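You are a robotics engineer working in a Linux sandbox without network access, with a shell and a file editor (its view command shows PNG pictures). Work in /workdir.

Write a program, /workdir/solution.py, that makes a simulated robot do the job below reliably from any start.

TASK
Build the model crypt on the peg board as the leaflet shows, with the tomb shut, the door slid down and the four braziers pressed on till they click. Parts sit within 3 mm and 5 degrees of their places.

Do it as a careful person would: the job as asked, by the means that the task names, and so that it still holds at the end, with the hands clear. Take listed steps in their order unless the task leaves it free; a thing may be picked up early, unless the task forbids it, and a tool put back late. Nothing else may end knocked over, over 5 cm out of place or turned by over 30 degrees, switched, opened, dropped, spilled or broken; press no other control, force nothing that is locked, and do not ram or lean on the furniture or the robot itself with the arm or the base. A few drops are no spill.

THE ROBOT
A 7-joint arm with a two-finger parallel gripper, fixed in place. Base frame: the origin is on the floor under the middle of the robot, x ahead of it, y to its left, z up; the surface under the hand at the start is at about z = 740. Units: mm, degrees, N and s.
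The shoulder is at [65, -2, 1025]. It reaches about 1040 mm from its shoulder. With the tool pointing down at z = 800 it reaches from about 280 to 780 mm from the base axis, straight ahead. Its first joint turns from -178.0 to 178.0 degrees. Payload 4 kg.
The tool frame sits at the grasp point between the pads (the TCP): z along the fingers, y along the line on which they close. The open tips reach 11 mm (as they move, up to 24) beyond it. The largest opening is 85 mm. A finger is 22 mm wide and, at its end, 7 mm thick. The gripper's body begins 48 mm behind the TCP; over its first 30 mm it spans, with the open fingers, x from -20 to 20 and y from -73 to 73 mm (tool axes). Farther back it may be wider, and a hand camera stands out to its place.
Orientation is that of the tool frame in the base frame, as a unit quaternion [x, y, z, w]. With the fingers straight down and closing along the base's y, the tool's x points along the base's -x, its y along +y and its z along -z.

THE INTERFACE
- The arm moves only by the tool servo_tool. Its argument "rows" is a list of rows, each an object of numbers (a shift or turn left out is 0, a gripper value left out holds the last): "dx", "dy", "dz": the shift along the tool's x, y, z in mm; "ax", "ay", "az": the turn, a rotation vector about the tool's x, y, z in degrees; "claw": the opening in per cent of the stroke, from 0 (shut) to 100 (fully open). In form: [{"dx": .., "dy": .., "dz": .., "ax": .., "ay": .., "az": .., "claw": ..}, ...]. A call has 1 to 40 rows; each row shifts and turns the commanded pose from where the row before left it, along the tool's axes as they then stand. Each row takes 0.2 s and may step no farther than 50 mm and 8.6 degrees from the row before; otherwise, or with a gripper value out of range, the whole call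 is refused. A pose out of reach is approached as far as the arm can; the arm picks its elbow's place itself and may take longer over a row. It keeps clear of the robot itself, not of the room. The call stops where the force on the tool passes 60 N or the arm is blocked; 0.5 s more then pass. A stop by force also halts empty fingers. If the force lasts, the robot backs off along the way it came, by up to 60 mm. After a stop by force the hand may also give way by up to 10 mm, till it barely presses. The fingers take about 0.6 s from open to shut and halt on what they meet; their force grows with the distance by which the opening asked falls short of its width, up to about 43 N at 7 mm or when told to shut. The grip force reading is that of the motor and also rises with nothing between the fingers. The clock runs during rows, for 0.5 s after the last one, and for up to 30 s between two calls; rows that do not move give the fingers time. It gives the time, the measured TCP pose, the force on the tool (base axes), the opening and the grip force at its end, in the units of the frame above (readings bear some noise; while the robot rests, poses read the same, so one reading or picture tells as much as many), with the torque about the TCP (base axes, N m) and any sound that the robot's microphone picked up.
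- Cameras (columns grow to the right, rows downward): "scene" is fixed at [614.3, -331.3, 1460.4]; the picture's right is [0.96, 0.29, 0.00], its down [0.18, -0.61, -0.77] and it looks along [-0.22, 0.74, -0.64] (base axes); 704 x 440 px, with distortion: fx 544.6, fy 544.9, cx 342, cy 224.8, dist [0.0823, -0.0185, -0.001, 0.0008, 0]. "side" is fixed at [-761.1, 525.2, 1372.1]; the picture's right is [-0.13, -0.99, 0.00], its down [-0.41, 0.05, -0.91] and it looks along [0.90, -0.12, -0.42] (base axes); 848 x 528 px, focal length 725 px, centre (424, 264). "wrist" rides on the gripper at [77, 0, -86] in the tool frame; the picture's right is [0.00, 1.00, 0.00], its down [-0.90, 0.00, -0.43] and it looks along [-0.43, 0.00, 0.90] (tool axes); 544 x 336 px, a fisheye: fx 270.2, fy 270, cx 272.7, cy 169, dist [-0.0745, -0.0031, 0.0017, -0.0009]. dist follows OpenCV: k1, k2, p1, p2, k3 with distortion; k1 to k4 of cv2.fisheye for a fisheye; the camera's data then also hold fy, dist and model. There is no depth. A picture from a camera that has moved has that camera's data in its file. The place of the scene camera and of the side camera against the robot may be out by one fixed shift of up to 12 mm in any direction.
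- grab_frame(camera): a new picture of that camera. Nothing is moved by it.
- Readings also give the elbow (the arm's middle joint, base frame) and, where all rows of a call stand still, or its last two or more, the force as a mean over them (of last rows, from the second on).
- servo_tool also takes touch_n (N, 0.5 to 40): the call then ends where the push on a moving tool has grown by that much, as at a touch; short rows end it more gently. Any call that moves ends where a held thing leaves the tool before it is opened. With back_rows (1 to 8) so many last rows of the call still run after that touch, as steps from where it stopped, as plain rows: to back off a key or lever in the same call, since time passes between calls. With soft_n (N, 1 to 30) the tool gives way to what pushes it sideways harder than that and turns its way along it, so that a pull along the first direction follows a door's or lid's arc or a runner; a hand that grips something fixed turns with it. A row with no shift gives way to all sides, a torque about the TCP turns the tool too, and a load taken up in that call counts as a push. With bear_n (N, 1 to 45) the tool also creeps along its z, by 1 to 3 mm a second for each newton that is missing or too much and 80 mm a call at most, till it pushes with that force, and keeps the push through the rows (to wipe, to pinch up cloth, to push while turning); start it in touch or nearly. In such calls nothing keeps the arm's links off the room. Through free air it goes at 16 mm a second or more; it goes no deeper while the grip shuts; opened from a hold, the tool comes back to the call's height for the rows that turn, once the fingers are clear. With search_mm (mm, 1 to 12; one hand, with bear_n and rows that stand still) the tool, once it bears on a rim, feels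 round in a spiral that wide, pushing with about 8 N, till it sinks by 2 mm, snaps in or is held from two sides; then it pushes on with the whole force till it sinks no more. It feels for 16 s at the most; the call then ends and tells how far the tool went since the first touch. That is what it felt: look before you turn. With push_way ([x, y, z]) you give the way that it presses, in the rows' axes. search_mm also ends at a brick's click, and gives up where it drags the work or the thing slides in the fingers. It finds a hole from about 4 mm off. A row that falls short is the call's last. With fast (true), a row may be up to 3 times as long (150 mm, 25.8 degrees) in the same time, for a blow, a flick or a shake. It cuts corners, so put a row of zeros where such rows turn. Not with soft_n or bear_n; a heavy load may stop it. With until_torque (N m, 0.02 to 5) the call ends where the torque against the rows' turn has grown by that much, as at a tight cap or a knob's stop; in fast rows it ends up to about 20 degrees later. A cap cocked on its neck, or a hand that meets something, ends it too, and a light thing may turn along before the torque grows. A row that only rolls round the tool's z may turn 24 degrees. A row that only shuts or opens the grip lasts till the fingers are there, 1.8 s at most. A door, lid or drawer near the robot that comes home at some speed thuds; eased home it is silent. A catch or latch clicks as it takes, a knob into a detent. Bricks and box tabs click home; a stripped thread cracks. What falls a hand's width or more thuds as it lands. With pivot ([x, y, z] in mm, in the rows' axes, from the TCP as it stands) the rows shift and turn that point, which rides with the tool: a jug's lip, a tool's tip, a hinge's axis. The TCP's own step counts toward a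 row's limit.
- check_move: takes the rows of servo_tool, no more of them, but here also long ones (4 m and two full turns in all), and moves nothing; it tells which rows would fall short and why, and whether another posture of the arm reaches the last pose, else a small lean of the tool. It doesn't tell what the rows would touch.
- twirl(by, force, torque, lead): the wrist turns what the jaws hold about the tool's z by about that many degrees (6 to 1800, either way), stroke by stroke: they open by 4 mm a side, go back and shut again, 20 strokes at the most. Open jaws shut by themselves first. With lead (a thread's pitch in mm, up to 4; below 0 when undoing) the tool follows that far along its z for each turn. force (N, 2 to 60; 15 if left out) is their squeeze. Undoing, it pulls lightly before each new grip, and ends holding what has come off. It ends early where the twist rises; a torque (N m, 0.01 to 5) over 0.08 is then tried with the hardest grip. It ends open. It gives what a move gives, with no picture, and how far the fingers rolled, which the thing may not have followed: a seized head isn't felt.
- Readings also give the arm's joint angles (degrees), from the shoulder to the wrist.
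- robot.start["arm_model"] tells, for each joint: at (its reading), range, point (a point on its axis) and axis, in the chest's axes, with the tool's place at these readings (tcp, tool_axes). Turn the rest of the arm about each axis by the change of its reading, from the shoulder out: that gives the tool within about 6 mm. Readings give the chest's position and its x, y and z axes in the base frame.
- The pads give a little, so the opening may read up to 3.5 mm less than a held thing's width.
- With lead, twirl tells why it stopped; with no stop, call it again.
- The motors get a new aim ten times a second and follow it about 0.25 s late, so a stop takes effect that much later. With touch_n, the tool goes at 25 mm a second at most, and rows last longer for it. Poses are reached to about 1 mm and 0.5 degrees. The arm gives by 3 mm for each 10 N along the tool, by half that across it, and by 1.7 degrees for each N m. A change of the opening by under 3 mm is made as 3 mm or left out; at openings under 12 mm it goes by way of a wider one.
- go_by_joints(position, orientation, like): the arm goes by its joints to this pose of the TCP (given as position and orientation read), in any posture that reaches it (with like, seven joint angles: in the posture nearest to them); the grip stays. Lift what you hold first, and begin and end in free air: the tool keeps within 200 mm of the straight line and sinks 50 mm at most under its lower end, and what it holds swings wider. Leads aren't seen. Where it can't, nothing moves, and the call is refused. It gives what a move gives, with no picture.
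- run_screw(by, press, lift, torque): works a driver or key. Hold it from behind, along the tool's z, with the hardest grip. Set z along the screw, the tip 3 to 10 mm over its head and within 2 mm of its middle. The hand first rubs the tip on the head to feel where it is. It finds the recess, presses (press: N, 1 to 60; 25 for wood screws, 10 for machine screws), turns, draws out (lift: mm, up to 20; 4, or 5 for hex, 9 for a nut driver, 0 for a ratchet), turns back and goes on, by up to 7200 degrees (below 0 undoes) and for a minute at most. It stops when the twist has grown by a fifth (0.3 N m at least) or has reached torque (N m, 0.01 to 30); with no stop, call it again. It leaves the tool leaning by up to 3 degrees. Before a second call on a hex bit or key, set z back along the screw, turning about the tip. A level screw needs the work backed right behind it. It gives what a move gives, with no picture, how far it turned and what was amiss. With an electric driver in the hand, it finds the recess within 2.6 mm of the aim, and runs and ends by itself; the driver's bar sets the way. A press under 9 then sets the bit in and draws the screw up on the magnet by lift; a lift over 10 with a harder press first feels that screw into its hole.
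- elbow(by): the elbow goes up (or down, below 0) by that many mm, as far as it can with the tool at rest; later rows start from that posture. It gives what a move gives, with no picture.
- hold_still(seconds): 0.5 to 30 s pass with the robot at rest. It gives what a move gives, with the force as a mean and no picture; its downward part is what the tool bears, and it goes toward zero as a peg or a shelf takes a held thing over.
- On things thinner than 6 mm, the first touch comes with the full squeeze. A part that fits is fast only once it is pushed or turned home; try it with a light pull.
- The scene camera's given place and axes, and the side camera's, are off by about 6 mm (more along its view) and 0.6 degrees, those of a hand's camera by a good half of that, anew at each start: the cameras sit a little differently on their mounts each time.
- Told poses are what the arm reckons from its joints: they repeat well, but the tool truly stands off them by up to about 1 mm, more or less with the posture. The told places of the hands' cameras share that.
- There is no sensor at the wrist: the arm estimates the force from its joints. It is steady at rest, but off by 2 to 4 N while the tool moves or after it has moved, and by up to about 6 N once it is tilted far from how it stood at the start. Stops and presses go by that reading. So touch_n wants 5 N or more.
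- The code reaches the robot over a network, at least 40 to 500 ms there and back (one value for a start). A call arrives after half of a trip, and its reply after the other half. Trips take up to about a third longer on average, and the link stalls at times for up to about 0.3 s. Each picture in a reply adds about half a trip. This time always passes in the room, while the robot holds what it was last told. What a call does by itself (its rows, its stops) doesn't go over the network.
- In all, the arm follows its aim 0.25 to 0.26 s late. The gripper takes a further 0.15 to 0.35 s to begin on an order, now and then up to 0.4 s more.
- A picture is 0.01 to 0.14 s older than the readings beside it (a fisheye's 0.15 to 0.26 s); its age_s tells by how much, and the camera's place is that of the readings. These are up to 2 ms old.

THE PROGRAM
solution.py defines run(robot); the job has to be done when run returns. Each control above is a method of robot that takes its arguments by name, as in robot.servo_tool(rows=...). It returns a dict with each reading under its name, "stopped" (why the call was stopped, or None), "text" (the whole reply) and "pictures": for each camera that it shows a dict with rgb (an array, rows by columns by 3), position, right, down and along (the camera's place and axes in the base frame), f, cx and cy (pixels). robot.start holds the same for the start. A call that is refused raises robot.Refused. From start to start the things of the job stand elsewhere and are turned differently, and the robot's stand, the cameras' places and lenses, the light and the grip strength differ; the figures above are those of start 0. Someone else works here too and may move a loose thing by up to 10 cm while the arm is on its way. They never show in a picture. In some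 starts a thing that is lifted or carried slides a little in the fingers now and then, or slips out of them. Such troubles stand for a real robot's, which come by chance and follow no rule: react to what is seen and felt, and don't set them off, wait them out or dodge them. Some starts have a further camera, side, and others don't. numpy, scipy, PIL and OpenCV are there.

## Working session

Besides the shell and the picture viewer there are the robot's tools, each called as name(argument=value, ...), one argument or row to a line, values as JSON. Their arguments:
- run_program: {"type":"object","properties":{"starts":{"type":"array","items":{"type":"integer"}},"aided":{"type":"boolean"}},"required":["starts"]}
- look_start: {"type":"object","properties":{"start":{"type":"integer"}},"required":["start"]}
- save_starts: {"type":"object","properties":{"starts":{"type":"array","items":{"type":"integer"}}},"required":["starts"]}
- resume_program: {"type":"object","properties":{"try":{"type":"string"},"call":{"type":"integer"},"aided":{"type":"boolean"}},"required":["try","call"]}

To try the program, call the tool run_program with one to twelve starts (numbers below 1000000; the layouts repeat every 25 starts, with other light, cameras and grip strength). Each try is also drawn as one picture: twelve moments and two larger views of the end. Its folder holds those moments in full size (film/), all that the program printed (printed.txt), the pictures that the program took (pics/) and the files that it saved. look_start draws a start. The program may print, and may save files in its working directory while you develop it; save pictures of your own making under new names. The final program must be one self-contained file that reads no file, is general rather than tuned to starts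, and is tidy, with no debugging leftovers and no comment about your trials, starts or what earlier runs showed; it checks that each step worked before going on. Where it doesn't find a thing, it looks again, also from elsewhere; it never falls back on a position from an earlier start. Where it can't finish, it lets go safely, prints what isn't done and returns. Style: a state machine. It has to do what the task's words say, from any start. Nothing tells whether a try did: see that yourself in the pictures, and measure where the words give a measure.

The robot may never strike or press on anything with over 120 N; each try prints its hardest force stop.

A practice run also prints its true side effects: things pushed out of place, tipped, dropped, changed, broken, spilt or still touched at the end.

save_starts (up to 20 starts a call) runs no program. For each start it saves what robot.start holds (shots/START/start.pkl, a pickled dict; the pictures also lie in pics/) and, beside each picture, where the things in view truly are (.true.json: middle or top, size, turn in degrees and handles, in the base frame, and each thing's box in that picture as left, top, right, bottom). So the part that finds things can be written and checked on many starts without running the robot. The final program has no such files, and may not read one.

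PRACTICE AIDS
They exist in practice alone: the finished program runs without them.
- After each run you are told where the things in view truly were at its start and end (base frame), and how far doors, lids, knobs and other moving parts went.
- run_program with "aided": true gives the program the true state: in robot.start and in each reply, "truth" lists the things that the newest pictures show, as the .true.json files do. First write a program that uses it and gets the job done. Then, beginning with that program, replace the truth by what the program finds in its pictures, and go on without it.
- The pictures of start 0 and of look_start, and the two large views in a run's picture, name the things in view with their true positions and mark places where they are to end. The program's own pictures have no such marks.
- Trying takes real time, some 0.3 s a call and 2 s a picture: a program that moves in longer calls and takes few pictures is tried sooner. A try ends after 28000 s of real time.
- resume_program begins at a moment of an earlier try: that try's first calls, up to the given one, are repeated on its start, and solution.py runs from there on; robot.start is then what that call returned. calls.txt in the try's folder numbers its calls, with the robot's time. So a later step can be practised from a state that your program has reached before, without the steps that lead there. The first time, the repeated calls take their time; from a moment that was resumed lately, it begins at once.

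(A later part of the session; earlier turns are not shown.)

```bash
cd /workdir; cat src/00_head.py src/10_models.py src/15_hand.py
```

```text
"""Builds the model crypt on the peg board, step by step as its leaflet shows.

The hand's camera finds the parts by their outlines against the green mat. A planner
picks a grasp that is clear both where a part lies and where it belongs, and sets the
part down in between when there is none. Every step is checked by sight and by feel.
Lengths are in mm, angles in degrees, forces in N.
"""
import enum
import functools
import itertools
from collections import Counter, namedtuple

import cv2
import numpy as np
from scipy.optimize import least_squares
from scipy.spatial import ConvexHull
from scipy.spatial.transform import Rotation


# ---------------------------------------------------------------- poses and shapes

QUARTERS = (0, 90, 180, 270)


def pose(x=0.0, y=0.0, z=0.0, yaw=0.0, pitch=0.0, roll=0.0):
    """A 4 x 4 transform: a shift, then turns about z, y and x."""
    angles = np.radians([yaw, pitch, roll])
    (cz, cy, cx), (sz, sy, sx) = np.cos(angles), np.sin(angles)
    return np.array([[cz * cy, cz * sy * sx - sz * cx, cz * sy * cx + sz * sx, x],
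                     [sz * cy, sz * sy * sx + cz * cx, sz * sy * cx - cz * sx, y],
                     [-sy, cy * sx, cy * cx, z],
                     [0.0, 0.0, 0.0, 1.0]])


def to_pose(vector):
    """The transform for a shift and a rotation vector."""
    frame = np.eye(4)
    frame[:3, :3] = cv2.Rodrigues(np.radians(vector[3:]))[0]
    frame[:3, 3] = vector[:3]
    return frame


def to_vector(frame):
    """The shift and the rotation vector of a transform."""
    return np.r_[frame[:3, 3], Rotation.from_matrix(frame[:3, :3]).as_rotvec(degrees=True)]


def inverse(frame):
    return np.linalg.inv(frame)


def apply(frame, points):
    return np.asarray(points, float) @ frame[:3, :3].T + frame[:3, 3]


def distance(a, b):
    """How far apart two poses are, and by what angle they differ."""
    step = to_vector(inverse(a) @ b)
    return np.linalg.norm(step[:3]), np.linalg.norm(step[3:])


def unit(vectors):
    return vectors / np.maximum(np.linalg.norm(vectors, axis=-1, keepdims=True), 1e-12)


class Solid:
    """A convex piece of a thing, given by its corners."""

    def __init__(self, corners, material):
        self.corners = np.asarray(corners, float)
        self.material = material
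        self.planes = np.unique(ConvexHull(self.corners).equations.round(5), axis=0)
        low, high = self.corners.min(0), self.corners.max(0)
        self.centre, self.half = (low + high) / 2, (high - low) / 2
        self.radius = np.linalg.norm(self.half)

    def cast(self, origin, rays):
        """The distance at which each ray meets the solid; infinite for a miss."""
        depth = np.full(len(rays), np.inf)
        toward = self.centre - origin
        near = np.flatnonzero(rays @ toward > np.sqrt(max(toward @ toward - self.radius ** 2, 0)))
        slope = rays[near] @ self.planes[:, :3].T
        slope[np.abs(slope) < 1e-9] = 1e-9
        reach = -(self.planes[:, :3] @ origin + self.planes[:, 3]) / slope
        enter = np.where(slope < 0, reach, 0).max(1)
        leave = np.where(slope > 0, reach, np.inf).min(1)
        depth[near] = np.where(enter < leave, enter, np.inf)
        return depth

    def rim(self, origin, spacing):
        """Points along the outline seen from origin, each with its outward direction."""
        along = unit(self.centre - origin)
        across = unit(np.cross(along, [0.31, 0.52, 0.05]))
        rays = self.corners - origin
        flat = rays @ np.array([across, np.cross(along, across)]).T / np.maximum(rays @ along, 1)[:, None]
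        ring = self.corners[cv2.convexHull(np.float32(flat * 1e3), returnPoints=False)[:, 0]]
        sides = np.roll(ring, -1, 0) - ring
        outward = unit(np.cross(ring - origin, sides))
        outward *= np.sign(np.sum(outward * (ring - self.corners.mean(0)), 1))[:, None]
        lengths = np.linalg.norm(sides, axis=1)
        ends = np.cumsum(lengths)
        marks = np.arange(spacing / 2, ends[-1], spacing)
        side = np.searchsorted(ends, marks)
        share = 1 - (ends[side] - marks) / lengths[side]
        return ring[side] + share[:, None] * sides[side], outward[side]


def block(xs, ys, zs, material='stone'):
    return Solid(list(itertools.product(xs, ys, zs)), material)


def drum(radii, heights, material, x=0.0, y=0.0):
    """An upright round solid with the given radius at each height."""
    turn = np.linspace(0, 2 * np.pi, 16, endpoint=False)
    return Solid([(x + r * np.cos(a), y + r * np.sin(a), z) for r, z in zip(radii, heights) for a in turn],
                 material)


def cast(solids, frame, origin, rays):
    """For each ray the distance to the nearest of the posed solids, and that solid's number."""
    origin, rays = apply(inverse(frame), origin), rays @ frame[:3, :3]
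    depths = np.array([solid.cast(origin, rays) for solid in solids])
    return depths.min(0), depths.argmin(0)


class Boxes:
    """Oriented boxes, for telling whether things would touch."""

    def __init__(self, frames, halves):
        self.frames, self.halves = np.reshape(frames, (-1, 4, 4)), np.reshape(halves, (-1, 3))

    @staticmethod
    def around(solids, margin=0.0):
        return Boxes([pose(*s.centre) for s in solids], [s.half + margin for s in solids])

    @staticmethod
    def join(groups):
        return Boxes(np.concatenate([g.frames for g in groups]), np.concatenate([g.halves for g in groups]))

    def at(self, frames):
        """The boxes carried to one pose, or to each of several."""
        frames = np.reshape(frames, (-1, 1, 4, 4))
        return Boxes(frames @ self.frames, np.tile(self.halves, (len(frames), 1)))

    def corners(self):
        signs = np.array(list(itertools.product((-1, 1), repeat=3)))
        return (np.einsum('nij,nkj->nki', self.frames[:, :3, :3], self.halves[:, None] * signs)
                + self.frames[:, None, :3, 3]).reshape(-1, 3)

    def bounds(self):
        return self.frames[:, :3, 3], np.einsum('nij,nj->ni', np.abs(self.frames[:, :3, :3]), self.halves)

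    def gap(self, other, enough=10.0):
        """The least gap to the other boxes, up to enough; below zero where they overlap."""
        (mine, my_size), (theirs, their_size) = self.bounds(), other.bounds()
        a, b = np.nonzero(np.all(np.abs(mine[:, None] - theirs) < my_size[:, None] + their_size + enough, 2))
        if not len(a):
            return enough
        axes_a, axes_b = (f[:, :3, :3].transpose(0, 2, 1) for f in (self.frames[a], other.frames[b]))
        crossed = np.cross(axes_a[:, :, None], axes_b[:, None]).reshape(-1, 9, 3)
        axes = np.concatenate([axes_a, axes_b, unit(crossed + 1e-7 * axes_a[:, :1])], 1)
        apart = np.abs(np.einsum('nkj,nj->nk', axes, theirs[b] - mine[a]))
        for own, halves in ((axes_a, self.halves[a]), (axes_b, other.halves[b])):
            apart -= np.einsum('nki,ni->nk', np.abs(axes @ own.transpose(0, 2, 1)), halves)
        return min(enough, apart.max(1).min())


# ---------------------------------------------------------------- the kit

EDGE = 25.4          # half a tile
PITCH = 51.8         # from peg to peg
WALL_Y = 19.9        # the middle of a tile's wall
PIN = 17.4           # a corner's pin, from the middle of its tile
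BOARD_HEIGHT = 14.0
BASE, STONES, THICK = (-EDGE, EDGE), (-24.7, 24.7), (15.1, 25.0)

TILE = [block(BASE, BASE, (0, 5), 'wood'), block(STONES, STONES, (5, 11.6))]
STAND = [block((-27.5, 27.5), (-18, 18), (-4, 20), 'wood')]
PEGS = np.array([(i * PITCH, j * PITCH, 3.6) for i in (-1, 0, 1) for j in (-1, 0, 1)])
BOARD = [block((-92, 92), (-104, 92), (-BOARD_HEIGHT, 0), 'board'),
         block((-19, 19), (-103, -78), (0, 5)), block((-19, 19), (-91, -78), (5, 10))]
BOARD += [block((x - 6.5, x + 6.5), (y - 6.5, y + 6.5), (0, 5.5), 'cream') for x, y, _ in PEGS]

SOLIDS = {
    'floor': TILE + [block((-4.2, 4.2), (-11, 11), (11, 18))],
    'wall': TILE + [block(STONES, THICK, (11, 63))],
    'doorway': TILE + [block((side * 17, side * 24.2), (14.6, 25.2), (11, 52.5)) for side in (-1, 1)]
    + [block((side * 13.2, side * 17), (14.6, 25.2), (11, 52)) for side in (-1, 1)],
    'corner': TILE + [block((-25, 24.7), THICK, (11, 63)), block((-25, -15.1), (-24.7, 25), (11, 63)),
                      block((-25.1, -9.4), (9.4, 25.1), (11, 67)), drum((3, 3), (67, 74), 'stone', -PIN, PIN)],
    'tomb': [block((-12, 12), (-21, 21), (0, 3), 'cream')]
    + [block((side * 8, side * 12), (-21, 21), (3, 18), 'cream') for side in (-1, 1)]
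    + [block((-8, 8), (side * 17, side * 21), (3, 18), 'cream') for side in (-1, 1)],
    'lid': [block((-7.5, 7.5), (-16.5, 16.5), (0, 4.3), 'cream'), block((-13, 13), (-22, 22), (4.3, 10.3), 'cream'),
            Solid([(-7.5, 0, 10.3), (7.5, 0, 10.3), (0, -16, 10.3), (0, 16, 10.3), (0, 0, 13)], 'gold')],
    'door': [block((-15, 15), (-2, 2), (0, 40), 'plank'), block((-24.2, 24.2), (-4.9, 4.9), (40, 50.2))],
    'brazier': [drum((8, 8), (0, 11), 'black'), drum((8, 9, 9), (11, 15, 16.6), 'black'),
                drum((7.8, 6, 0.5), (16.6, 20, 29), 'flame')],
}
TILES = ('floor', 'wall', 'doorway', 'corner')
IN_STAND = pose(z=4)

Slot = namedtuple('Slot', 'kind x y z yaw')    # on the board: its origin is the centre peg, the doorstep is at -y
TOMB = Slot('tomb', 0, 0, 13, 0)
SLOTS = [Slot('floor', 0, 0, 0, 0), TOMB, Slot('lid', 0, 0, 27.1, 0),
         Slot('wall', 0, PITCH, 0, 0), Slot('wall', -PITCH, 0, 0, 90), Slot('wall', PITCH, 0, 0, -90),
         Slot('doorway', 0, -PITCH, 0, 180),
         Slot('corner', -PITCH, PITCH, 0, 0), Slot('corner', -PITCH, -PITCH, 0, 90),
         Slot('corner', PITCH, -PITCH, 0, 180), Slot('corner', PITCH, PITCH, 0, -90),
         Slot('door', 0, -PITCH - WALL_Y, 13, 0)]
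SLOTS += [Slot('brazier', i * (PITCH + PIN), j * (PITCH + PIN), 67, 0) for i in (-1, 1) for j in (-1, 1)]
FLOOR_JOINTS = np.array([(x, -10.6, 12) for x in range(7, 23, 2)] + [(9.5, -y, 12) for y in range(13, 23, 2)])

# Log ratios of red and blue to green and log brightness against the mat: their means, then their spreads.
MATERIALS = {
    'stone': ((0.0, 0.0, 0.25), (0.07, 0.08, 0.6)),
    'board': ((0.0, 0.02, -0.25), (0.07, 0.07, 0.3)),
    'cream': ((0.04, -0.16, 0.45), (0.08, 0.08, 0.6)),
    'wood': ((0.09, -0.28, 0.1), (0.15, 0.14, 0.6)),
    'gold': ((0.16, -0.52, 0.3), (0.15, 0.25, 0.6)),
    'plank': ((0.22, -0.33, -0.8), (0.15, 0.2, 0.5)),
    'black': ((-0.02, -0.06, -0.55), (0.17, 0.17, 0.45)),
    'flame': ((0.47, -0.72, 0.15), (0.22, 0.3, 0.5)),
}
TELLING_MATERIALS = {'tomb': 'cream', 'lid': 'gold', 'door': 'plank', 'brazier': 'flame'}


def resting_poses(kind):
    """The ways in which a part can lie on a table at z = 0, its usual one first."""
    if kind == 'brazier':
        return [pose(z=9, pitch=84) @ pose(z=-14.5), pose()]
    solids = SOLIDS[kind]
    middle = np.average([s.centre for s in solids], 0, [s.half.prod() for s in solids])
    hull = ConvexHull(np.concatenate([s.corners for s in solids]))
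    rests = [pose()]
    for plane in sorted(hull.equations, key=lambda p: -p[:3] @ middle - p[3]):
        down, height = plane[:3], -plane[:3] @ middle - plane[3]
        foot = middle + height * down
        if (hull.equations @ np.r_[foot, 1]).max() < 0.1 and all(rest[2, :3] @ down > -0.99 for rest in rests):
            rest = np.eye(4)
            rest[:3, :3] = Rotation.align_vectors([[0, 0, -1]], [down])[0].as_matrix()
            rests.append(pose(z=height) @ rest @ pose(*-middle))
    return rests


class Thing:
    """Something on the table: its solids, their pose, and the room to leave round them."""

    def __init__(self, solids, frame, margin):
        self.solids, self.pose, self.margin = solids, frame, margin

    @property
    def place(self):
        return apply(self.pose, np.mean([s.centre for s in self.solids], 0))

    def boxes(self, caution=1.0):
        return Boxes.around(self.solids, caution * self.margin).at(self.pose)


class Part(Thing):
    """A loose part of the kit, with the views that it was found in. An upright door comes with its stand."""

    def __init__(self, kind, frame, quality=0.0, views=()):
        self.kind, self.quality, self.views = kind, quality, list(views)
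        self.in_stand = kind == 'door' and frame[2, 2] > 0.95
        super().__init__(SOLIDS[kind] + (STAND if self.in_stand else []), frame, 2.5)


USUAL_RESTS = [(kind, IN_STAND if kind == 'door' else resting_poses(kind)[0]) for kind in SOLIDS]
FALLEN_RESTS = [(kind, rest) for kind in SOLIDS for rest in resting_poses(kind)[1:]]


# ---------------------------------------------------------------- the hand and the arm

CAMERA = pose(77, 0, -86, pitch=-25.45)    # in the tool's frame; it looks along its z
FULLY_OPEN = 85.0
PALM = block((-20, 20), (-40, 40), (-80, -48))
HOUSING = [PALM, block((-42, 42), (-42, 42), (-150, -78)),
           block((40, 98), (-20, 20), (-125, -72)), block((0, 90), (-50, 50), (-185, -135)),
           block((-74, -38), (-19, 19), (-130, -76)), block((-49, 49), (-35, 35), (-365, -140)),
           block((-35, 35), (-49, 49), (-365, -140)), block((-75, 75), (-75, 75), (-365, -255))]
SHOULDER = np.array([60.0, 0.0, 1024.8])
UPPER_ARM, FOREARM, HAND = 420.8, 314.3, 309.5

# The joints but the third, which stays near zero: the range that is used, and how wide its uneasy ends are.
LOWEST_JOINTS = np.array([-60, -60, 16, -100, 15, -162])
HIGHEST_JOINTS = np.array([150, 120, 138, 100, 110, 162])
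UNEASY = np.array([10, 10, 20, 40, 15, 45])


def bearing(point):
    """The direction in which the shoulder sees a point."""
    return np.degrees(np.arctan2(point[1] - SHOULDER[1], point[0] - SHOULDER[0]))


def around_shoulder(radius, direction, z):
    return np.r_[SHOULDER[:2] + radius * pose(yaw=direction)[:2, 0], z]


def tip_reach(opening):
    """How far the finger tips stand out beyond the grasp point."""
    return np.sqrt(57.15 ** 2 - (opening / 2 - 4.9) ** 2) - 33.0


@functools.lru_cache(maxsize=None)
def finger_solids(opening):
    """Pads, their carriers and the links of both fingers, in the tool's frame."""
    face, tip = opening / 2, tip_reach(opening)
    solids = []
    for side in (-1, 1):
        for width, inner, outer, back, front in ((11, 0, 7.5, 38, 0), (13.5, 3, 14, 45, 19), (19.5, 1, 15, 58, 37),
                                                 (14, 10, 33, 60, 36)):
            solids.append(block((-width, width), (side * (face + inner), side * (face + outer)),
                                (tip - back, tip - front), 'black'))
        solids.append(block((-20, 20), (side * 8, side * (62 + opening / 8)), (-95, tip - 56), 'black'))
    return solids


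@functools.lru_cache(maxsize=None)
def hand_boxes(opening):
    return Boxes.join([Boxes.around(finger_solids(opening)), Boxes.around(HOUSING, 3)])


@functools.lru_cache(maxsize=None)
def hand_corners(opening):
    corners = hand_boxes(opening).corners()
    return corners[ConvexHull(corners).vertices]


def tool_pose(joints):
    swing, lift, bend, twist, flex, roll = joints
    return pose(*SHOULDER, yaw=swing, pitch=lift) @ pose(z=UPPER_ARM, pitch=bend) \
        @ pose(z=FOREARM, yaw=-twist, pitch=flex) @ pose(z=HAND, yaw=180 - roll)


def joints_for(tools):
    """The joint angles for one tool pose or for many, with the elbow up."""
    def corner(a, b, opposite):
        return np.arccos(np.clip((a ** 2 + b ** 2 - opposite ** 2) / (2 * a * b), -1, 1))

    wrist = tools[..., :3, 3] - HAND * tools[..., :3, 2] - SHOULDER
    span = np.linalg.norm(wrist, axis=-1)
    swing = np.arctan2(wrist[..., 1], wrist[..., 0])
    lift = np.arccos(wrist[..., 2] / span) - corner(UPPER_ARM, span, FOREARM)
    bend = np.pi - corner(UPPER_ARM, FOREARM, span)
    forearm = Rotation.from_euler('ZY', np.stack([swing, lift + bend], -1)).as_matrix()
    hand = np.swapaxes(forearm, -1, -2) @ tools[..., :3, :3]
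    twist = -np.arctan2(hand[..., 1, 2], hand[..., 0, 2])
    flex = np.arccos(np.clip(hand[..., 2, 2], -1, 1))
    roll = np.arctan2(hand[..., 2, 1], hand[..., 2, 0])
    return np.degrees(np.stack([swing, lift, bend, twist, flex, roll], -1))


def strain(tools):
    """Zero for tool poses that the arm reaches with ease, more near its limits, infinite beyond them."""
    joints = joints_for(tools)
    spare = np.minimum(joints - LOWEST_JOINTS, HIGHEST_JOINTS - joints) / UNEASY
    return np.where(spare.min(-1) < 0, np.inf, np.sum(np.clip(1 - spare, 0, 1) ** 2, -1))


def leaned(tool):
    """The tool pose, leaning about its grasp point as far as it takes to bring the wrist within reach."""
    radial = pose(*tool[:3, 3], yaw=bearing(tool[:3, 3]))
    for lean in np.arange(0, 45, 0.5):
        result = radial @ pose(pitch=-lean) @ inverse(radial) @ tool
        if joints_for(result)[2] >= LOWEST_JOINTS[2]:
            break
    return result


def raised(tool, height):
    return leaned(pose(z=height) @ tool)
```

```bash
cd /workdir; cat src/20_view.py src/30_board.py src/35_track.py
```

```text
# ---------------------------------------------------------------- seeing

MAT_COLOUR = np.float32([66, 110, 91])
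BLOOM = 1.35    # pixels by which an edge spreads to its darker side, per unit of log brightness


def colour_features(rgb):
    red, green, blue = np.moveaxis(np.log(np.float32(rgb) + 8), -1, 0)
    return np.stack([red - green, blue - green, green - np.log(MAT_COLOUR[1] + 8)], -1)


def likeness(features, material):
    mean, spread = MATERIALS[material]
    return np.exp(-0.5 * np.sum(((features - mean) / spread) ** 2, -1))


def camera_pose(picture):
    frame = pose(*picture['position'])
    axes = np.transpose([picture[name] for name in ('right', 'down', 'along')])
    frame[:3, :3] = Rotation.from_matrix(axes).as_matrix()
    return frame


class View:
    """A picture of the hand's fisheye camera, with its colours balanced on the mat."""

    def __init__(self, picture, tool, opening, correction):
        self.focal = np.array([picture['f'], picture['fy']])
        self.middle = np.array([picture['cx'], picture['cy']])
        self.lens = np.r_[np.asarray(picture['dist'])[::-1], 1.0]
        self.told, self.tool = camera_pose(picture), tool
        self.correct(correction)

        rgb = np.float32(picture['rgb'])
        red, green, blue = cv2.split(rgb)
        sure = (red < 0.75 * green) & (blue < green) & (blue > 0.6 * green) & (green > 30)
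        rgb = rgb * MAT_COLOUR / np.median(rgb[sure], 0) if sure.sum() > 1000 else rgb
        red, green, blue = cv2.split(rgb)
        self.warmth = red - blue
        self.light = np.log(0.3 * red + 0.6 * green + 0.1 * blue + 8)
        self.green = green - 0.6 * red - 0.4 * blue
        self.matness = np.minimum(self.green / 0.31, (green - red) / 0.4) / (green + 12)

        mat = np.uint8(self.matness > 0.45)
        self.into_mat = cv2.distanceTransform(mat, cv2.DIST_L2, 3) - cv2.distanceTransform(1 - mat, cv2.DIST_L2, 3)
        self.colour = colour_features(rgb)

        rows, columns = np.indices(red.shape)
        inside = np.hypot(columns - self.middle[0], rows - self.middle[1]) < 0.97 * self.focal[0]
        self.open = np.float32(inside & (self.mask(finger_solids(opening) + [PALM], tool, 2) == 0))

    def correct(self, correction):
        self.pose = self.told @ correction
        self.origin = self.pose[:3, 3]

    def project(self, points):
        local = (np.asarray(points) - self.origin) @ self.pose[:3, :3]
        radius = np.hypot(local[..., 0], local[..., 1]) + 1e-9
        angle = np.minimum(np.arctan2(radius, local[..., 2]), 1.7)
        scale = angle * np.polyval(self.lens, angle ** 2) / radius
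        return local[..., :2] * scale[..., None] * self.focal + self.middle

    def project_grid(self, points):
        """The pixels for a fine, even grid of points, filled in from a coarser one."""
        coarse = cv2.resize(points, None, fx=0.25, fy=0.25, interpolation=cv2.INTER_AREA)
        return cv2.resize(np.float32(self.project(coarse)), points.shape[1::-1])

    def rays(self, pixels):
        flat = (np.asarray(pixels, float) - self.middle) / self.focal
        angle = radius = np.linalg.norm(flat, axis=-1) + 1e-9
        for _ in range(6):
            angle = radius / np.polyval(self.lens, angle ** 2)
        local = np.concatenate([flat * (np.sin(angle) / radius)[..., None], np.cos(angle)[..., None]], -1)
        return local @ self.pose[:3, :3].T

    @staticmethod
    def sample(image, pixels):
        """The image's values at a list or a grid of pixel places; zero outside it."""
        grid = np.float32(pixels if pixels.ndim == 3 else pixels[None])
        values = cv2.remap(image, grid[..., 0], grid[..., 1], cv2.INTER_LINEAR)
        return values if pixels.ndim == 3 else values[0]

    def shows(self, points):
        """Whether the points lie in the picture and clear of the fingers."""
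        return self.sample(self.open, self.project(points)) > 0.99

    def mask(self, solids, frame, grow=0):
        """The pixels that the posed solids cover, grown or shrunk by some pixels."""
        image = np.zeros(self.green.shape, np.uint8)
        origin = apply(inverse(frame), self.origin)
        for solid in solids:
            ring = self.project(apply(frame, solid.rim(origin, max(1.0, solid.radius / 40))[0]))
            cv2.fillPoly(image, [np.int32(np.round(ring * 8))], 1, shift=3)
        kernel = cv2.getStructuringElement(cv2.MORPH_ELLIPSE, (2 * abs(grow) + 1,) * 2)
        return (cv2.dilate if grow > 0 else cv2.erode)(image, kernel)

    def hide(self, solids, frame):
        """Leaves a posed thing out of the picture, like the fingers."""
        self.open = self.open * (1 - self.mask(solids, frame, 4))

    def faces(self, solids, frame, most):
        """Up to so many pixels within a posed thing, with the point and the solid that each shows."""
        pixels = np.argwhere(self.mask(solids, frame, -1) * self.open)[:, ::-1]
        pixels = pixels[::len(pixels) // most + 1]
        rays = self.rays(pixels)
        depth, number = cast(solids, frame, self.origin, rays)
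        hit = np.isfinite(depth)
        return pixels[hit], self.origin + rays[hit] * depth[hit, None], number[hit]

    def outline(self, solids, frame, spacing):
        """The outline of a posed thing: points in its own frame, their pixels and outward normals."""
        origin = apply(inverse(frame), self.origin)
        points, outward = (np.concatenate(c) for c in zip(*(solid.rim(origin, spacing) for solid in solids)))
        free = np.isinf(cast(solids, np.eye(4), origin, unit(points + outward - origin))[0])
        points, outward = points[free], outward[free]
        pixels = self.project(apply(frame, points))
        return points, pixels, unit(self.project(apply(frame, points + 0.2 * outward)) - pixels)

    def mat_edges(self, pixels, normals, reach):
        """How far out along each normal the mat begins (nan if not within reach), and where it can be seen."""
        offsets = np.arange(-2 * np.ceil(reach) - 6, 2 * np.ceil(reach) + 7) / 2
        grid = pixels[:, None] + offsets[:, None] * normals[:, None]
        mat, green, clear = self.sample(self.matness, grid) > 0.4, self.sample(self.green, grid), \
            self.sample(self.open, grid) > 0.99
        begins = ~mat[:, 5:-7] & mat[:, 6:-6] & ~mat[:, 2:-10] & mat[:, 9:-3] & clear[:, :-12] & clear[:, 12:]
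        nearest = np.where(begins, np.abs(offsets[6:-6]), np.inf).argmin(1)
        each = np.arange(len(pixels))
        window = green[each[:, None], nearest[:, None] + np.arange(12)]
        inner, outer = window[:, :2].mean(1), window[:, -2:].mean(1)
        rise = np.clip((window - inner[:, None]) / np.maximum(outer - inner, 1)[:, None], -0.2, 1.2)
        found = offsets[nearest + 11] + 0.25 - 0.5 * rise.sum(1)
        light = self.sample(self.light, pixels[:, None] + (found[:, None] + [-2.2, 2.2])[..., None] * normals[:, None])
        found -= BLOOM * (light[:, 0] - light[:, 1])
        middle = len(offsets) // 2
        return np.where(begins[each, nearest] & (outer - inner > 6), found, np.nan), \
            clear[:, middle - 6] & clear[:, middle + 6]


Fit = namedtuple('Fit', 'pose share doubt')
FLAT = np.array([4.0, 4.0, 0, 0, 0, 8.0])    # the freedom of a thing that lies on the table


def fit_outline(views, solids, frame, freedom, reaches=(5, 2.5, 1.5, 1.2), pivot=None, spacing=2.0):
    """Moves a thing till its outline lies on the edge of the mat in all views.

    freedom tells how far it may plausibly shift and turn in the axes of pivot. The result has
    the share of the visible outline that matched, and the doubt left in each of those six ways.
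    """
    pivot = pose(*frame[:3, 3]) if pivot is None else pivot
    base, freedom, state = inverse(pivot) @ frame, np.asarray(freedom, float), np.zeros(6)
    loose = np.flatnonzero(freedom)
    share, doubt = 0.0, freedom.copy()
    for reach in reaches:
        matches, visible = [], 0
        for view in views:
            scale = view.focal[0] / np.linalg.norm(frame[:3, 3] - view.origin)
            points, pixels, normals = view.outline(solids, frame, spacing)
            offsets, clear = view.mat_edges(pixels, normals, max(reach * scale, 1.5))
            good = np.isfinite(offsets)
            matches.append((view, points[good], (pixels + offsets[:, None] * normals)[good], normals[good]))
            visible += clear.sum()

        def misses(vector):
            placed = pivot @ to_pose(vector) @ base
            return np.concatenate([np.sum((view.project(apply(placed, points)) - targets) * normals, 1)
                                   for view, points, targets, normals in matches])

        for _ in range(3):
            miss = misses(state)
            if len(miss) < 8:
                return Fit(frame, 0.0, freedom)
            slopes = np.transpose([misses(state + 0.01 * np.eye(6)[k]) - miss for k in loose]) / 0.01
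            weights = 0.5 / (1 + (miss / max(0.6, 0.4 * reach)) ** 2)
            normal = slopes.T @ (slopes * weights[:, None]) + np.diag(freedom[loose] ** -2)
            state[loose] -= np.linalg.solve(normal, slopes.T @ (miss * weights) + state[loose] / freedom[loose] ** 2)
        frame = pivot @ to_pose(state) @ base
        share = np.sum(np.abs(misses(state)) < 1.5) / max(visible, 1)
        doubt[loose] = np.sqrt(np.diag(np.linalg.inv(normal)))
    return Fit(frame, share, doubt)


def surface(view, image, frame, half, step):
    """An image resampled on a square in the x-y plane of a pose, with the square's x and y."""
    axis = np.arange(-half, half + step / 2, step)
    x, y = np.meshgrid(axis, axis)
    return view.sample(image, view.project(apply(frame, np.stack([x, y, 0 * x], -1)))), x, y


def peg_pixels(view, board):
    """The pegs that a view shows well, and the pixels at which it shows them."""
    found = []
    for peg in PEGS:
        frame = board @ pose(*peg)
        ray = view.origin - frame[:3, 3]
        if np.linalg.norm(ray) > 560 or unit(ray)[2] < 0.7:
            continue
        for half in (22, 14):
            patch, x, y = surface(view, view.warmth, frame, half, 0.5)
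            ground, top = np.percentile(patch, [40, 97])
            weights = np.clip(((patch - ground) / max(top - ground, 15) - 0.3) / 0.4, 0, 1) + 1e-9
            frame = frame @ pose(np.average(x, weights=weights), np.average(y, weights=weights))
        if 100 < weights.sum() / 4 < 280 and surface(view, view.open, frame, 12, 2)[0].min() > 0.99:
            found.append((peg, view.project(frame[:3, 3])))
    return np.reshape([f[0] for f in found], (-1, 3)), np.reshape([f[1] for f in found], (-1, 2))


def calibrate(views, board):
    """Finds from the pegs both how the camera sits on its mount and where the board is.

    Returns the camera's correction and the board's pose, or None if the pegs don't agree. The board's
    wider margin tells the side of the doorstep.
    """
    state = np.zeros(10)
    expected = np.array([5, 5, 5, 0.6, 0.6, 0.6, 20, 20, 0.1, 10])

    def misses(vector):
        placed, parts = board @ pose(*vector[6:]), [0.3 * vector / expected]
        for view, (pegs, pixels) in zip(views, seen):
            view.correct(to_pose(vector[:6]))
            parts.append((view.project(apply(placed, pegs)) - pixels).ravel())
        return np.concatenate(parts)

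    for _ in range(2):
        seen = [peg_pixels(view, board @ pose(*state[6:])) for view in views]
        state = least_squares(misses, state, loss='soft_l1', f_scale=0.3).x
        miss = np.abs(misses(state)[10:])
    if sum(len(pegs) >= 4 for pegs, _ in seen) < 4 or np.median(miss) > 0.6:
        return None
    turns = [board @ pose(*state[6:]) @ pose(yaw=yaw) for yaw in QUARTERS]
    return to_pose(state[:6]), max(turns, key=lambda f: fit_outline(views, BOARD[:1], f, FLAT / 5, (2,)).share)


class Appearance:
    """How a part looked as it was gripped, for telling later how it sits in the fingers."""

    def __init__(self, view, solids, frame, others=()):
        pixels, points, _ = view.faces(solids, frame, 2500)
        for thing in others:
            depth = cast(thing.solids, thing.pose, view.origin, unit(points - view.origin))[0]
            in_front = depth > np.linalg.norm(points - view.origin, axis=1)
            pixels, points = pixels[in_front], points[in_front]
        self.points = apply(inverse(frame), points)
        self.patches = np.unique(pixels // 14 @ [1, 1000], return_inverse=True)[1]
        self.colours = view.colour[pixels[:, 1], pixels[:, 0]]

    def details(self, colours, weights):
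        """Colours less the mean of their patch, which leaves out the shading that comes and goes."""
        means = np.transpose([np.bincount(self.patches, weights * channel) for channel in colours.T])
        means /= np.bincount(self.patches, weights)[:, None] + 1e-6
        return unit(((colours - means[self.patches]) * weights[:, None]).ravel())

    def difference(self, view, frame):
        pixels = view.project(apply(frame, self.points))
        weights = view.sample(view.open, pixels)
        return self.details(view.sample(view.colour, pixels), weights) - self.details(self.colours, weights)

    def match(self, view, frame):
        """The correlation between the view and how the part should look at a pose."""
        if len(self.points) < 30 or view.shows(apply(frame, self.points)).mean() < 0.4:
            return 0.0
        return 1 - 0.5 * np.sum(self.difference(view, frame) ** 2)

    def follow(self, view, grasp, opening, swing):
        """The grasp that the view shows, and how well it matches. The part may have sunk or swung since the last."""
        down = -view.tool[2, :3]
        pads = pose(z=tip_reach(opening) - 8, pitch=np.degrees(np.arctan2(down[0], down[2])))
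        least, most = np.array([-2.0, -1.0, -1.0, -swing]), np.array([2.0, 1.0, 16.0, swing])

        def slid(vector):
            return pads @ pose(*vector[:3], pitch=vector[3]) @ inverse(pads) @ inverse(grasp)

        def misses(vector):
            return np.r_[self.difference(view, view.tool @ slid(vector)), vector * (0.04, 0.2, 0.012, 0.008)]

        def refined(start):
            vector = least_squares(lambda v: misses(v - 100), start + 100, bounds=(least + 100, most + 100),
                                   diff_step=0.002, max_nfev=15).x - 100
            return self.match(view, view.tool @ slid(vector)), tuple(vector)

        best = refined(np.zeros(4))
        if best[0] < 0.8:
            starts = np.array(list(itertools.product((-1, 0, 1), [0], range(15), np.linspace(-0.8, 0.8, 7) * swing)))
            order = np.argsort([-self.match(view, view.tool @ slid(start)) for start in starts])
            other = max(refined(starts[k]) for k in order[:4])
            best = other if other[0] > best[0] + 0.1 else best
        return inverse(slid(best[1])), best[0]
```

```bash
cd /workdir; cat src/40_survey.py src/45_world.py
```

```text
# ---------------------------------------------------------------- surveying the table

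CELL, MAP_CORNER, MAP_SIZE = 2.0, np.array([-350.0, -450.0]), 780
LEAFLET_LEAN, LEAFLET_SECTION = 27.0, ((0, 0), (0, 315), (178, 91))


def best_views(views, point, count):
    """The nearest views that show a point well."""
    around = point + 20 * np.array([(1, 1, 0), (1, -1, 0), (-1, 1, 0), (-1, -1, 0)])
    return sorted((v for v in views if v.shows(around).all()), key=lambda v: np.linalg.norm(v.origin - point))[:count]


def brightness(views, points):
    return np.mean([view.sample(view.light, view.project(points)) for view in views])


def colour_agreement(view, solids, frame):
    """From 0 to 1, how well a view shows the colours that a posed thing should have."""
    pixels, _, number = view.faces(solids, frame, 400)
    features = view.colour[pixels[:, 1], pixels[:, 0]]
    materials = np.array([s.material for s in solids])[number]
    names = np.unique(materials)
    if not len(names):
        return 0.0
    return np.average([likeness(features[materials == name], name).mean() for name in names],
                      weights=[np.sqrt(np.sum(materials == name)) for name in names])


def judge(views, solids, frame):
    """How much outline a posed thing explains in the views, and from 0 to 1 how well it fits them."""
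    length = matched = agreement = 0.0
    mirrors_mat = any(solid.material == 'black' for solid in solids)
    for view in views:
        rings = cv2.findContours(view.mask(solids, frame), cv2.RETR_LIST, cv2.CHAIN_APPROX_NONE)[0]
        if rings:
            columns, rows = np.concatenate(rings)[:, 0].T
            weights = view.open[rows, columns] * np.linalg.norm(frame[:3, 3] - view.origin) / view.focal[0]
            offsets = view.into_mat[rows, columns]
            weights[mirrors_mat & (offsets > 1.5) & (view.colour[rows, columns, 2] < -0.45)] = 0
            length += weights.sum()
            matched += weights @ (np.exp(-(offsets / 2.2) ** 4) - 2.0 * (offsets > 2.5))
        agreement += colour_agreement(view, solids, frame) / len(views)
    return matched * agreement, matched * agreement / max(length, 1)


def floor_turned_right(views, frame):
    """Of a floor tile's four quarter turns, the one whose small stones lie where the views show them."""
    turns = [frame @ pose(yaw=yaw) for yaw in QUARTERS]
    return min(turns, key=lambda turned: brightness(views, apply(turned, FLOOR_JOINTS)))


def to_cells(points):
    return (np.asarray(points)[..., :2] - MAP_CORNER) / CELL


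def footprint(solids, frame, shape, corner=MAP_CORNER):
    """The cells of a map that lie under a posed thing."""
    image = np.zeros(shape, np.uint8)
    for solid in solids:
        ring = cv2.convexHull(np.float32((apply(frame, solid.corners)[:, :2] - corner) / CELL))
        cv2.fillConvexPoly(image, np.int32(np.round(ring * 8)), 1, shift=3)
    return image


def grown(mask, by):
    """A mask of the map, grown (or shrunk, below zero) by some mm."""
    kernel = cv2.getStructuringElement(cv2.MORPH_ELLIPSE, (2 * int(abs(by) / CELL) + 1,) * 2)
    return (cv2.dilate if by > 0 else cv2.erode)(np.uint8(mask), kernel) > 0


def blobs(mask, least_area):
    """The connected pieces of a mask, the largest first."""
    count, labels, stats, _ = cv2.connectedComponentsWithStats(np.uint8(mask))
    areas = stats[:, cv2.CC_STAT_AREA] * CELL ** 2
    return [labels == k for k in sorted(range(1, count), key=lambda k: -areas[k]) if areas[k] >= least_area]


class Stencil:
    """A thing's footprint at all turns, for finding where it fills a piece of the map."""

    def __init__(self, solids, rest, step):
        self.rest, self.kernels = rest, {}
        self.half = int(max(np.hypot(*apply(rest, s.corners)[:, :2].T).max() for s in solids) / CELL) + 4
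        for yaw in range(0, 360, step):
            inside = footprint(solids, pose(yaw=yaw) @ rest, (2 * self.half + 1,) * 2, -self.half * CELL) > 0
            core, ring = grown(inside, -2), grown(inside, 4) & ~inside
            self.kernels[yaw] = np.float32(core / max(core.sum(), 1) - 0.5 * ring / ring.sum())

    def placings(self, blob):
        left, top, width, height = cv2.boundingRect(np.uint8(blob))
        patch = np.pad(np.float32(blob[top:top + height, left:left + width]), self.half)
        found, chosen = [], []
        for yaw, kernel in self.kernels.items():
            _, fill, _, (column, row) = cv2.minMaxLoc(cv2.matchTemplate(patch, kernel, cv2.TM_CCORR))
            found.append((fill, yaw, *(MAP_CORNER + CELL * np.array([left + column, top + row]))))
        for fill, yaw, x, y in sorted(found, reverse=True):
            if fill > 0.68 and all(abs((yaw - other + 180) % 360 - 180) > 50 for _, _, other in chosen):
                chosen.append((x, y, yaw))
        return [pose(x, y, yaw=yaw) @ self.rest for x, y, yaw in chosen]


def best_part(views, guesses):
    """Of some guessed parts, the one that explains the views best once it is fitted; None if none fits."""
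    best, best_score = None, 0.0
    for guess in guesses:
        frame = fit_outline(views[:3], guess.solids, guess.pose, FLAT, (5, 3), spacing=3).pose
        score, quality = judge(views, guess.solids, frame)
        if quality > 0.2 and score > best_score:
            best, best_score = Part(guess.kind, frame, quality, views), score
    if best and best.kind == 'floor' and best.pose[2, 2] > 0.9:
        best.pose = floor_turned_right(views[:3], best.pose)
    return best


def seen_closely(view, part, kinds):
    """A part as a close view shows it, or None. A standing tile's kind and quarter turn are judged anew."""
    seen = best_part([view], [part])
    if seen and part.views and part.kind in TILES and part.pose[2, 2] > 0.99:
        guesses = [Part(kind, seen.pose @ pose(yaw=yaw)) for kind in TILES if kind in kinds for yaw in QUARTERS]
        seen = best_part([view], [max(guesses, key=lambda guess: judge([view] * 3 + part.views, guess.solids,
                                                                       guess.pose)[0])])
    return seen and Part(seen.kind, seen.pose)


def unexplained(view, things, points):
    """Which of the points on the table the view shows as neither mat nor one of the things."""
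    known = np.zeros(view.open.shape, np.uint8)
    for thing in things:
        known |= view.mask(thing.solids, thing.pose)
    strange = np.float32(view.into_mat < 0) * view.open * (1 - cv2.dilate(known, np.ones((7, 7))))
    return view.sample(strange, view.project_grid(points)) > 0.5


class Survey:
    """What a set of views shows of the table: the bare mat, and what stands on it."""

    def __init__(self, views, table):
        self.views, self.table = views, table
        x, y = np.meshgrid(*(start + CELL * np.arange(MAP_SIZE) for start in MAP_CORNER))
        self.points = np.stack([x, y, np.full_like(x, table + 5)], -1, dtype=np.float32)
        self.mat, steepest, self.colour = np.zeros(x.shape, bool), np.zeros(x.shape), np.zeros_like(self.points)
        for view in views:
            pixels = view.project_grid(self.points)
            steep = unit(np.float32(view.origin) - self.points)[..., 2] * (view.sample(view.open, pixels) > 0.99)
            self.mat |= (steep > 0.6) & (view.sample(view.into_mat, pixels) > 0.9)
            better = steep > steepest
            self.colour[better], steepest[better] = view.sample(view.colour, pixels)[better], steep[better]
        self.top = np.zeros(x.shape, np.uint8)
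        for mat in blobs(self.mat, 50000)[:1]:
            cv2.fillConvexPoly(self.top, cv2.convexHull(cv2.findNonZero(np.uint8(mat))), 1)
        self.taken = grown(self.top, -6) & ~self.mat

    def cover(self, thing, margin=6):
        return grown(footprint(thing.solids, thing.pose, self.mat.shape), margin)

    def board(self):
        """A rough pose for the middle of the peg board's top, true but for quarter turns; or None."""
        dark = self.taken & grown(grown(likeness(self.colour, 'board') > 0.3, 16), -16)
        stencil = Stencil([block((-94, 94), (-94, 94), (-1, 0))], pose(z=self.table + BOARD_HEIGHT), 3)
        for blob in blobs(grown(grown(dark, -10), 10), 20000):
            for frame in stencil.placings(blob):
                return frame
        return None

    def leaflets(self, facing):
        """The leaflets, as wedges that lean back from the straight white edges that face the robot."""
        paper = (self.colour[..., 2] > 0.3) & (self.colour[..., 1] > -0.2)
        ahead = np.int32(np.round(3 * pose(yaw=facing)[1::-1, 0]))
        edge = self.taken & grown(self.mat, 2) & np.roll(self.mat, ahead, (0, 1)) & np.roll(paper, -ahead, (0, 1))
        points, found = self.points[edge & np.roll(self.taken, -5 * ahead, (0, 1))], []
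        while len(points) > 50:
            lines = []
            for yaw in facing + np.arange(-40, 40, 0.5):
                depth = np.sort(points @ pose(yaw=yaw)[:3, 0])
                counts = np.searchsorted(depth, depth + 4) - np.arange(len(depth))
                lines.append((counts.max(), yaw, depth[counts.argmax()] + 2))
            _, yaw, depth = max(lines)
            frame = pose(yaw=yaw) @ pose(depth, 0, self.table)
            behind, along, _ = apply(inverse(frame), points).T
            line = np.sort(along[np.abs(behind) < 4])
            between = apply(frame, [(15, middle, 0) for middle in (line[1:] + line[:-1]) / 2])
            bare = View.sample(np.float32(self.mat), to_cells(between)) > 0.5
            run = max(np.split(line, np.flatnonzero((np.diff(line) > 90) | bare & (np.diff(line) > 10)) + 1), key=len)
            if len(run) < 40:
                break
            wedge = Solid([(x, y, z) for x, z in LEAFLET_SECTION for y in (run[0] - 9, run[-1] + 9)], 'stone')
            found.append(Thing([wedge], frame @ pose(pitch=LEAFLET_LEAN), 6))
            points = points[(behind < -8) | (along < run[0] - 20) | (along > run[-1] + 20)]
        return found

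    def walls(self, facing):
        """Boxes that stand for whatever lies beyond the far edges of the mat."""
        frames = [pose(z=self.table, yaw=facing + turn) for turn in range(-40, 41, 5)]
        return [Boxes(frame @ pose((self.points[self.top > 0] @ frame[:3, 0]).max() + 130), (100, 2000, 2000))
                for frame in frames]

    def card(self):
        """The area of the large, flat sheets of card."""
        area = np.zeros_like(self.mat)
        for blob in blobs(grown(grown(self.taken & (likeness(self.colour, 'wood') > 0.3), -4), 4), 10000):
            area |= grown(grown(blob, 12), -6)
        return area

    def parts(self, area, rests):
        """The parts found within an area of the map, the surest first."""
        stencils = [(kind, Stencil(Part(kind, rest).solids, pose(z=self.table) @ rest, 6)) for kind, rest in rests]
        parts, pieces = [], blobs(area, 100) if rests else []
        while pieces:
            blob = pieces.pop()
            views = best_views(self.views, self.points[blob].mean(0), 6)
            guesses = (Part(kind, frame) for kind, stencil in stencils for frame in stencil.placings(blob))
            part = best_part(views, guesses) if views else None
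            if part:
                parts.append(part)
                area = area & ~self.cover(part)
                pieces += blobs(grown(grown(blob & area, -2), 2), 100)
        return sorted(parts, key=lambda part: -part.quality)

    def beyond(self, area, things):
        """That much of an area as isn't merely hidden behind the things."""
        return area & np.any([unexplained(view, things, self.points) for view in self.views], 0)

    def columns(self, area, height=None):
        """Upright blocks over an area of the map, as high as the views leave room for."""
        things = []
        for blob in blobs(area, 40):
            points = self.points[blob]
            squares = np.int32((points[:, :2] - points[:, :2].min(0)) // 70) @ [1, 1000]
            for square in np.unique(squares):
                cells = points[squares == square]
                (x, y), (length, width), yaw = cv2.minAreaRect(cells[:, :2].copy())
                top = height or self.height_over(cells[::len(cells) // 60 + 1])
                solid = block((-length / 2 - 2, length / 2 + 2), (-width / 2 - 2, width / 2 + 2), (0, top))
                things.append(Thing([solid], pose(x, y, self.table, yaw), 3 + max(top - 100, 0) / 10))
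        return things

    def height_over(self, cells):
        levels = np.arange(5, 300, 5)
        points = cells[:, None] + levels[:, None] * [0, 0, 1]
        free = np.zeros(points.shape[:2], bool)
        free[:, -1] = True
        for view in self.views:
            pixels = view.project(points)
            free |= (view.sample(view.into_mat, pixels) > 0.9) & (view.sample(view.open, pixels) > 0.99)
        return 5.0 + levels[free.argmax(1).max()]


class World:
    """All that is known of the table: the crypt so far, the loose parts, and whatever is in the way."""

    def __init__(self, table):
        self.table, self.board = table, None
        self.built, self.loose, self.leaflets, self.clutter, self.walls = {}, [], [], [], []
        self.bare = np.zeros((MAP_SIZE, MAP_SIZE), bool)

    def crypt(self):
        if self.board is None:
            return []
        return [Thing(BOARD, self.board, 0)] + [Thing(SOLIDS[slot.kind], self.board @ frame, 0)
                                                for slot, frame in self.built.items()]

    def crypt_solids(self):
        """The solids of the board and of all that is built on it, in the board's frame."""
        return BOARD + [Solid(apply(frame, solid.corners), solid.material)
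                        for slot, frame in self.built.items() for solid in SOLIDS[slot.kind]]

    def things(self, but=()):
        return [t for t in self.crypt() + self.loose + self.leaflets + self.clutter if t not in but]

    def obstacles(self, but=(), floor=-20.0, caution=1.0):
        """Boxes round all things but some, round the table up to some height above it, and behind the table."""
        table = Boxes(pose(z=self.table + floor - 100), (2000, 2000, 100))
        return Boxes.join([table] + self.walls + [thing.boxes(caution) for thing in self.things(but)])

    def needed(self):
        """How many parts of each kind are still to be built in."""
        return Counter(slot.kind for slot in SLOTS if slot not in self.built)

    def missing(self):
        """How many of those haven't been found."""
        return self.needed() - Counter(part.kind for part in self.loose)

    def follow_board(self, views):
        """Follows the small shifts of the board; tells whether the views show it about where it was."""
        fit = fit_outline(views, self.crypt_solids(), self.board, (1.5, 1.5, 2, 0, 0, 0.5), (4, 2, 1.2), spacing=4)
        if fit.share > 0.8:
            self.board = pose(z=self.board[2, 3] - fit.pose[2, 3]) @ fit.pose
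        return fit.share > 0.55

    def find_moved_board(self, survey):
        """Looks for the board anew after it has been pushed away."""
        rough = survey.board()
        if rough is not None:
            rough = min((rough @ pose(yaw=yaw) for yaw in QUARTERS), key=lambda frame: distance(frame, self.board)[1])
            fit = fit_outline(best_views(survey.views, rough[:3, 3], 4), self.crypt_solids(), rough, 2 * FLAT,
                              (14, 8, 4, 2, 1.2), spacing=4)
            if fit.share > 0.55:
                self.board = fit.pose

    def presence(self, views):
        """For each filled slot, from 0 to 1 how plainly the views show its part. The lid vouches for the tomb."""
        solids = self.crypt_solids()
        owners = [None] * len(BOARD) + [TOMB if solid.material == 'cream' else slot
                                        for slot in self.built for solid in SOLIDS[slot.kind]]
        shown = [(view, *view.faces(solids, self.board, 12000)[::2]) for view in views]
        colours = np.concatenate([view.colour[pixels[:, 1], pixels[:, 0]] for view, pixels, _ in shown])
        mat = np.concatenate([view.into_mat[pixels[:, 1], pixels[:, 0]] > 1 for view, pixels, _ in shown])
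        numbers = np.concatenate([number for _, _, number in shown])
        presence = {}
        for slot in self.built:
            material = TELLING_MATERIALS.get(slot.kind, 'stone')
            own = np.isin(numbers, [k for k, solid in enumerate(solids)
                                    if owners[k] == slot and solid.material == material])
            presence[slot] = np.mean(likeness(colours[own], material) - 4 * mat[own]) if own.sum() > 20 else 1.0
        return presence

    def take_in(self, survey):
        """Replaces what was known of the loose things by what a survey shows."""
        self.leaflets = survey.leaflets(bearing(self.board[:3, 3])) or self.leaflets
        card = survey.card()
        area = survey.taken & ~card
        for thing in self.leaflets + self.crypt()[:1]:
            area &= ~survey.cover(thing)
        self.loose, self.clutter = [], []
        for rests, least_quality in ((USUAL_RESTS, 0.5), (USUAL_RESTS + FALLEN_RESTS, 0.2)):
            area = survey.beyond(area, self.things())
            for part in survey.parts(area, [(kind, rest) for kind, rest in rests if kind in self.missing()]):
                if part.kind in self.missing() and part.quality > least_quality:
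                    self.loose.append(part)
                    area &= ~survey.cover(part)
        area = grown(grown(survey.beyond(area, self.things()), -2), 2)
        self.clutter = survey.columns(area) + survey.columns(card, 6)
        self.walls = survey.walls(bearing(self.board[:3, 3]))
        self.bare = survey.mat & grown(survey.top, -6)
        for part in self.loose:
            self.bare |= survey.cover(part)

    def disturbed(self, view, place):
        """Whether the view shows something new on the mat near a place."""
        axis = np.arange(-131, 132, CELL)
        x, y = np.meshgrid(place[0] + axis, place[1] + axis)
        points = np.stack([x, y, np.full_like(x, self.table)], -1)
        bare = View.sample(np.float32(grown(self.bare, -4)), to_cells(points)) > 0.99
        bare &= unit(view.origin - points)[..., 2] > 0.55
        return bool(blobs(grown(bare & unexplained(view, self.things(), points), -2), 100))
```

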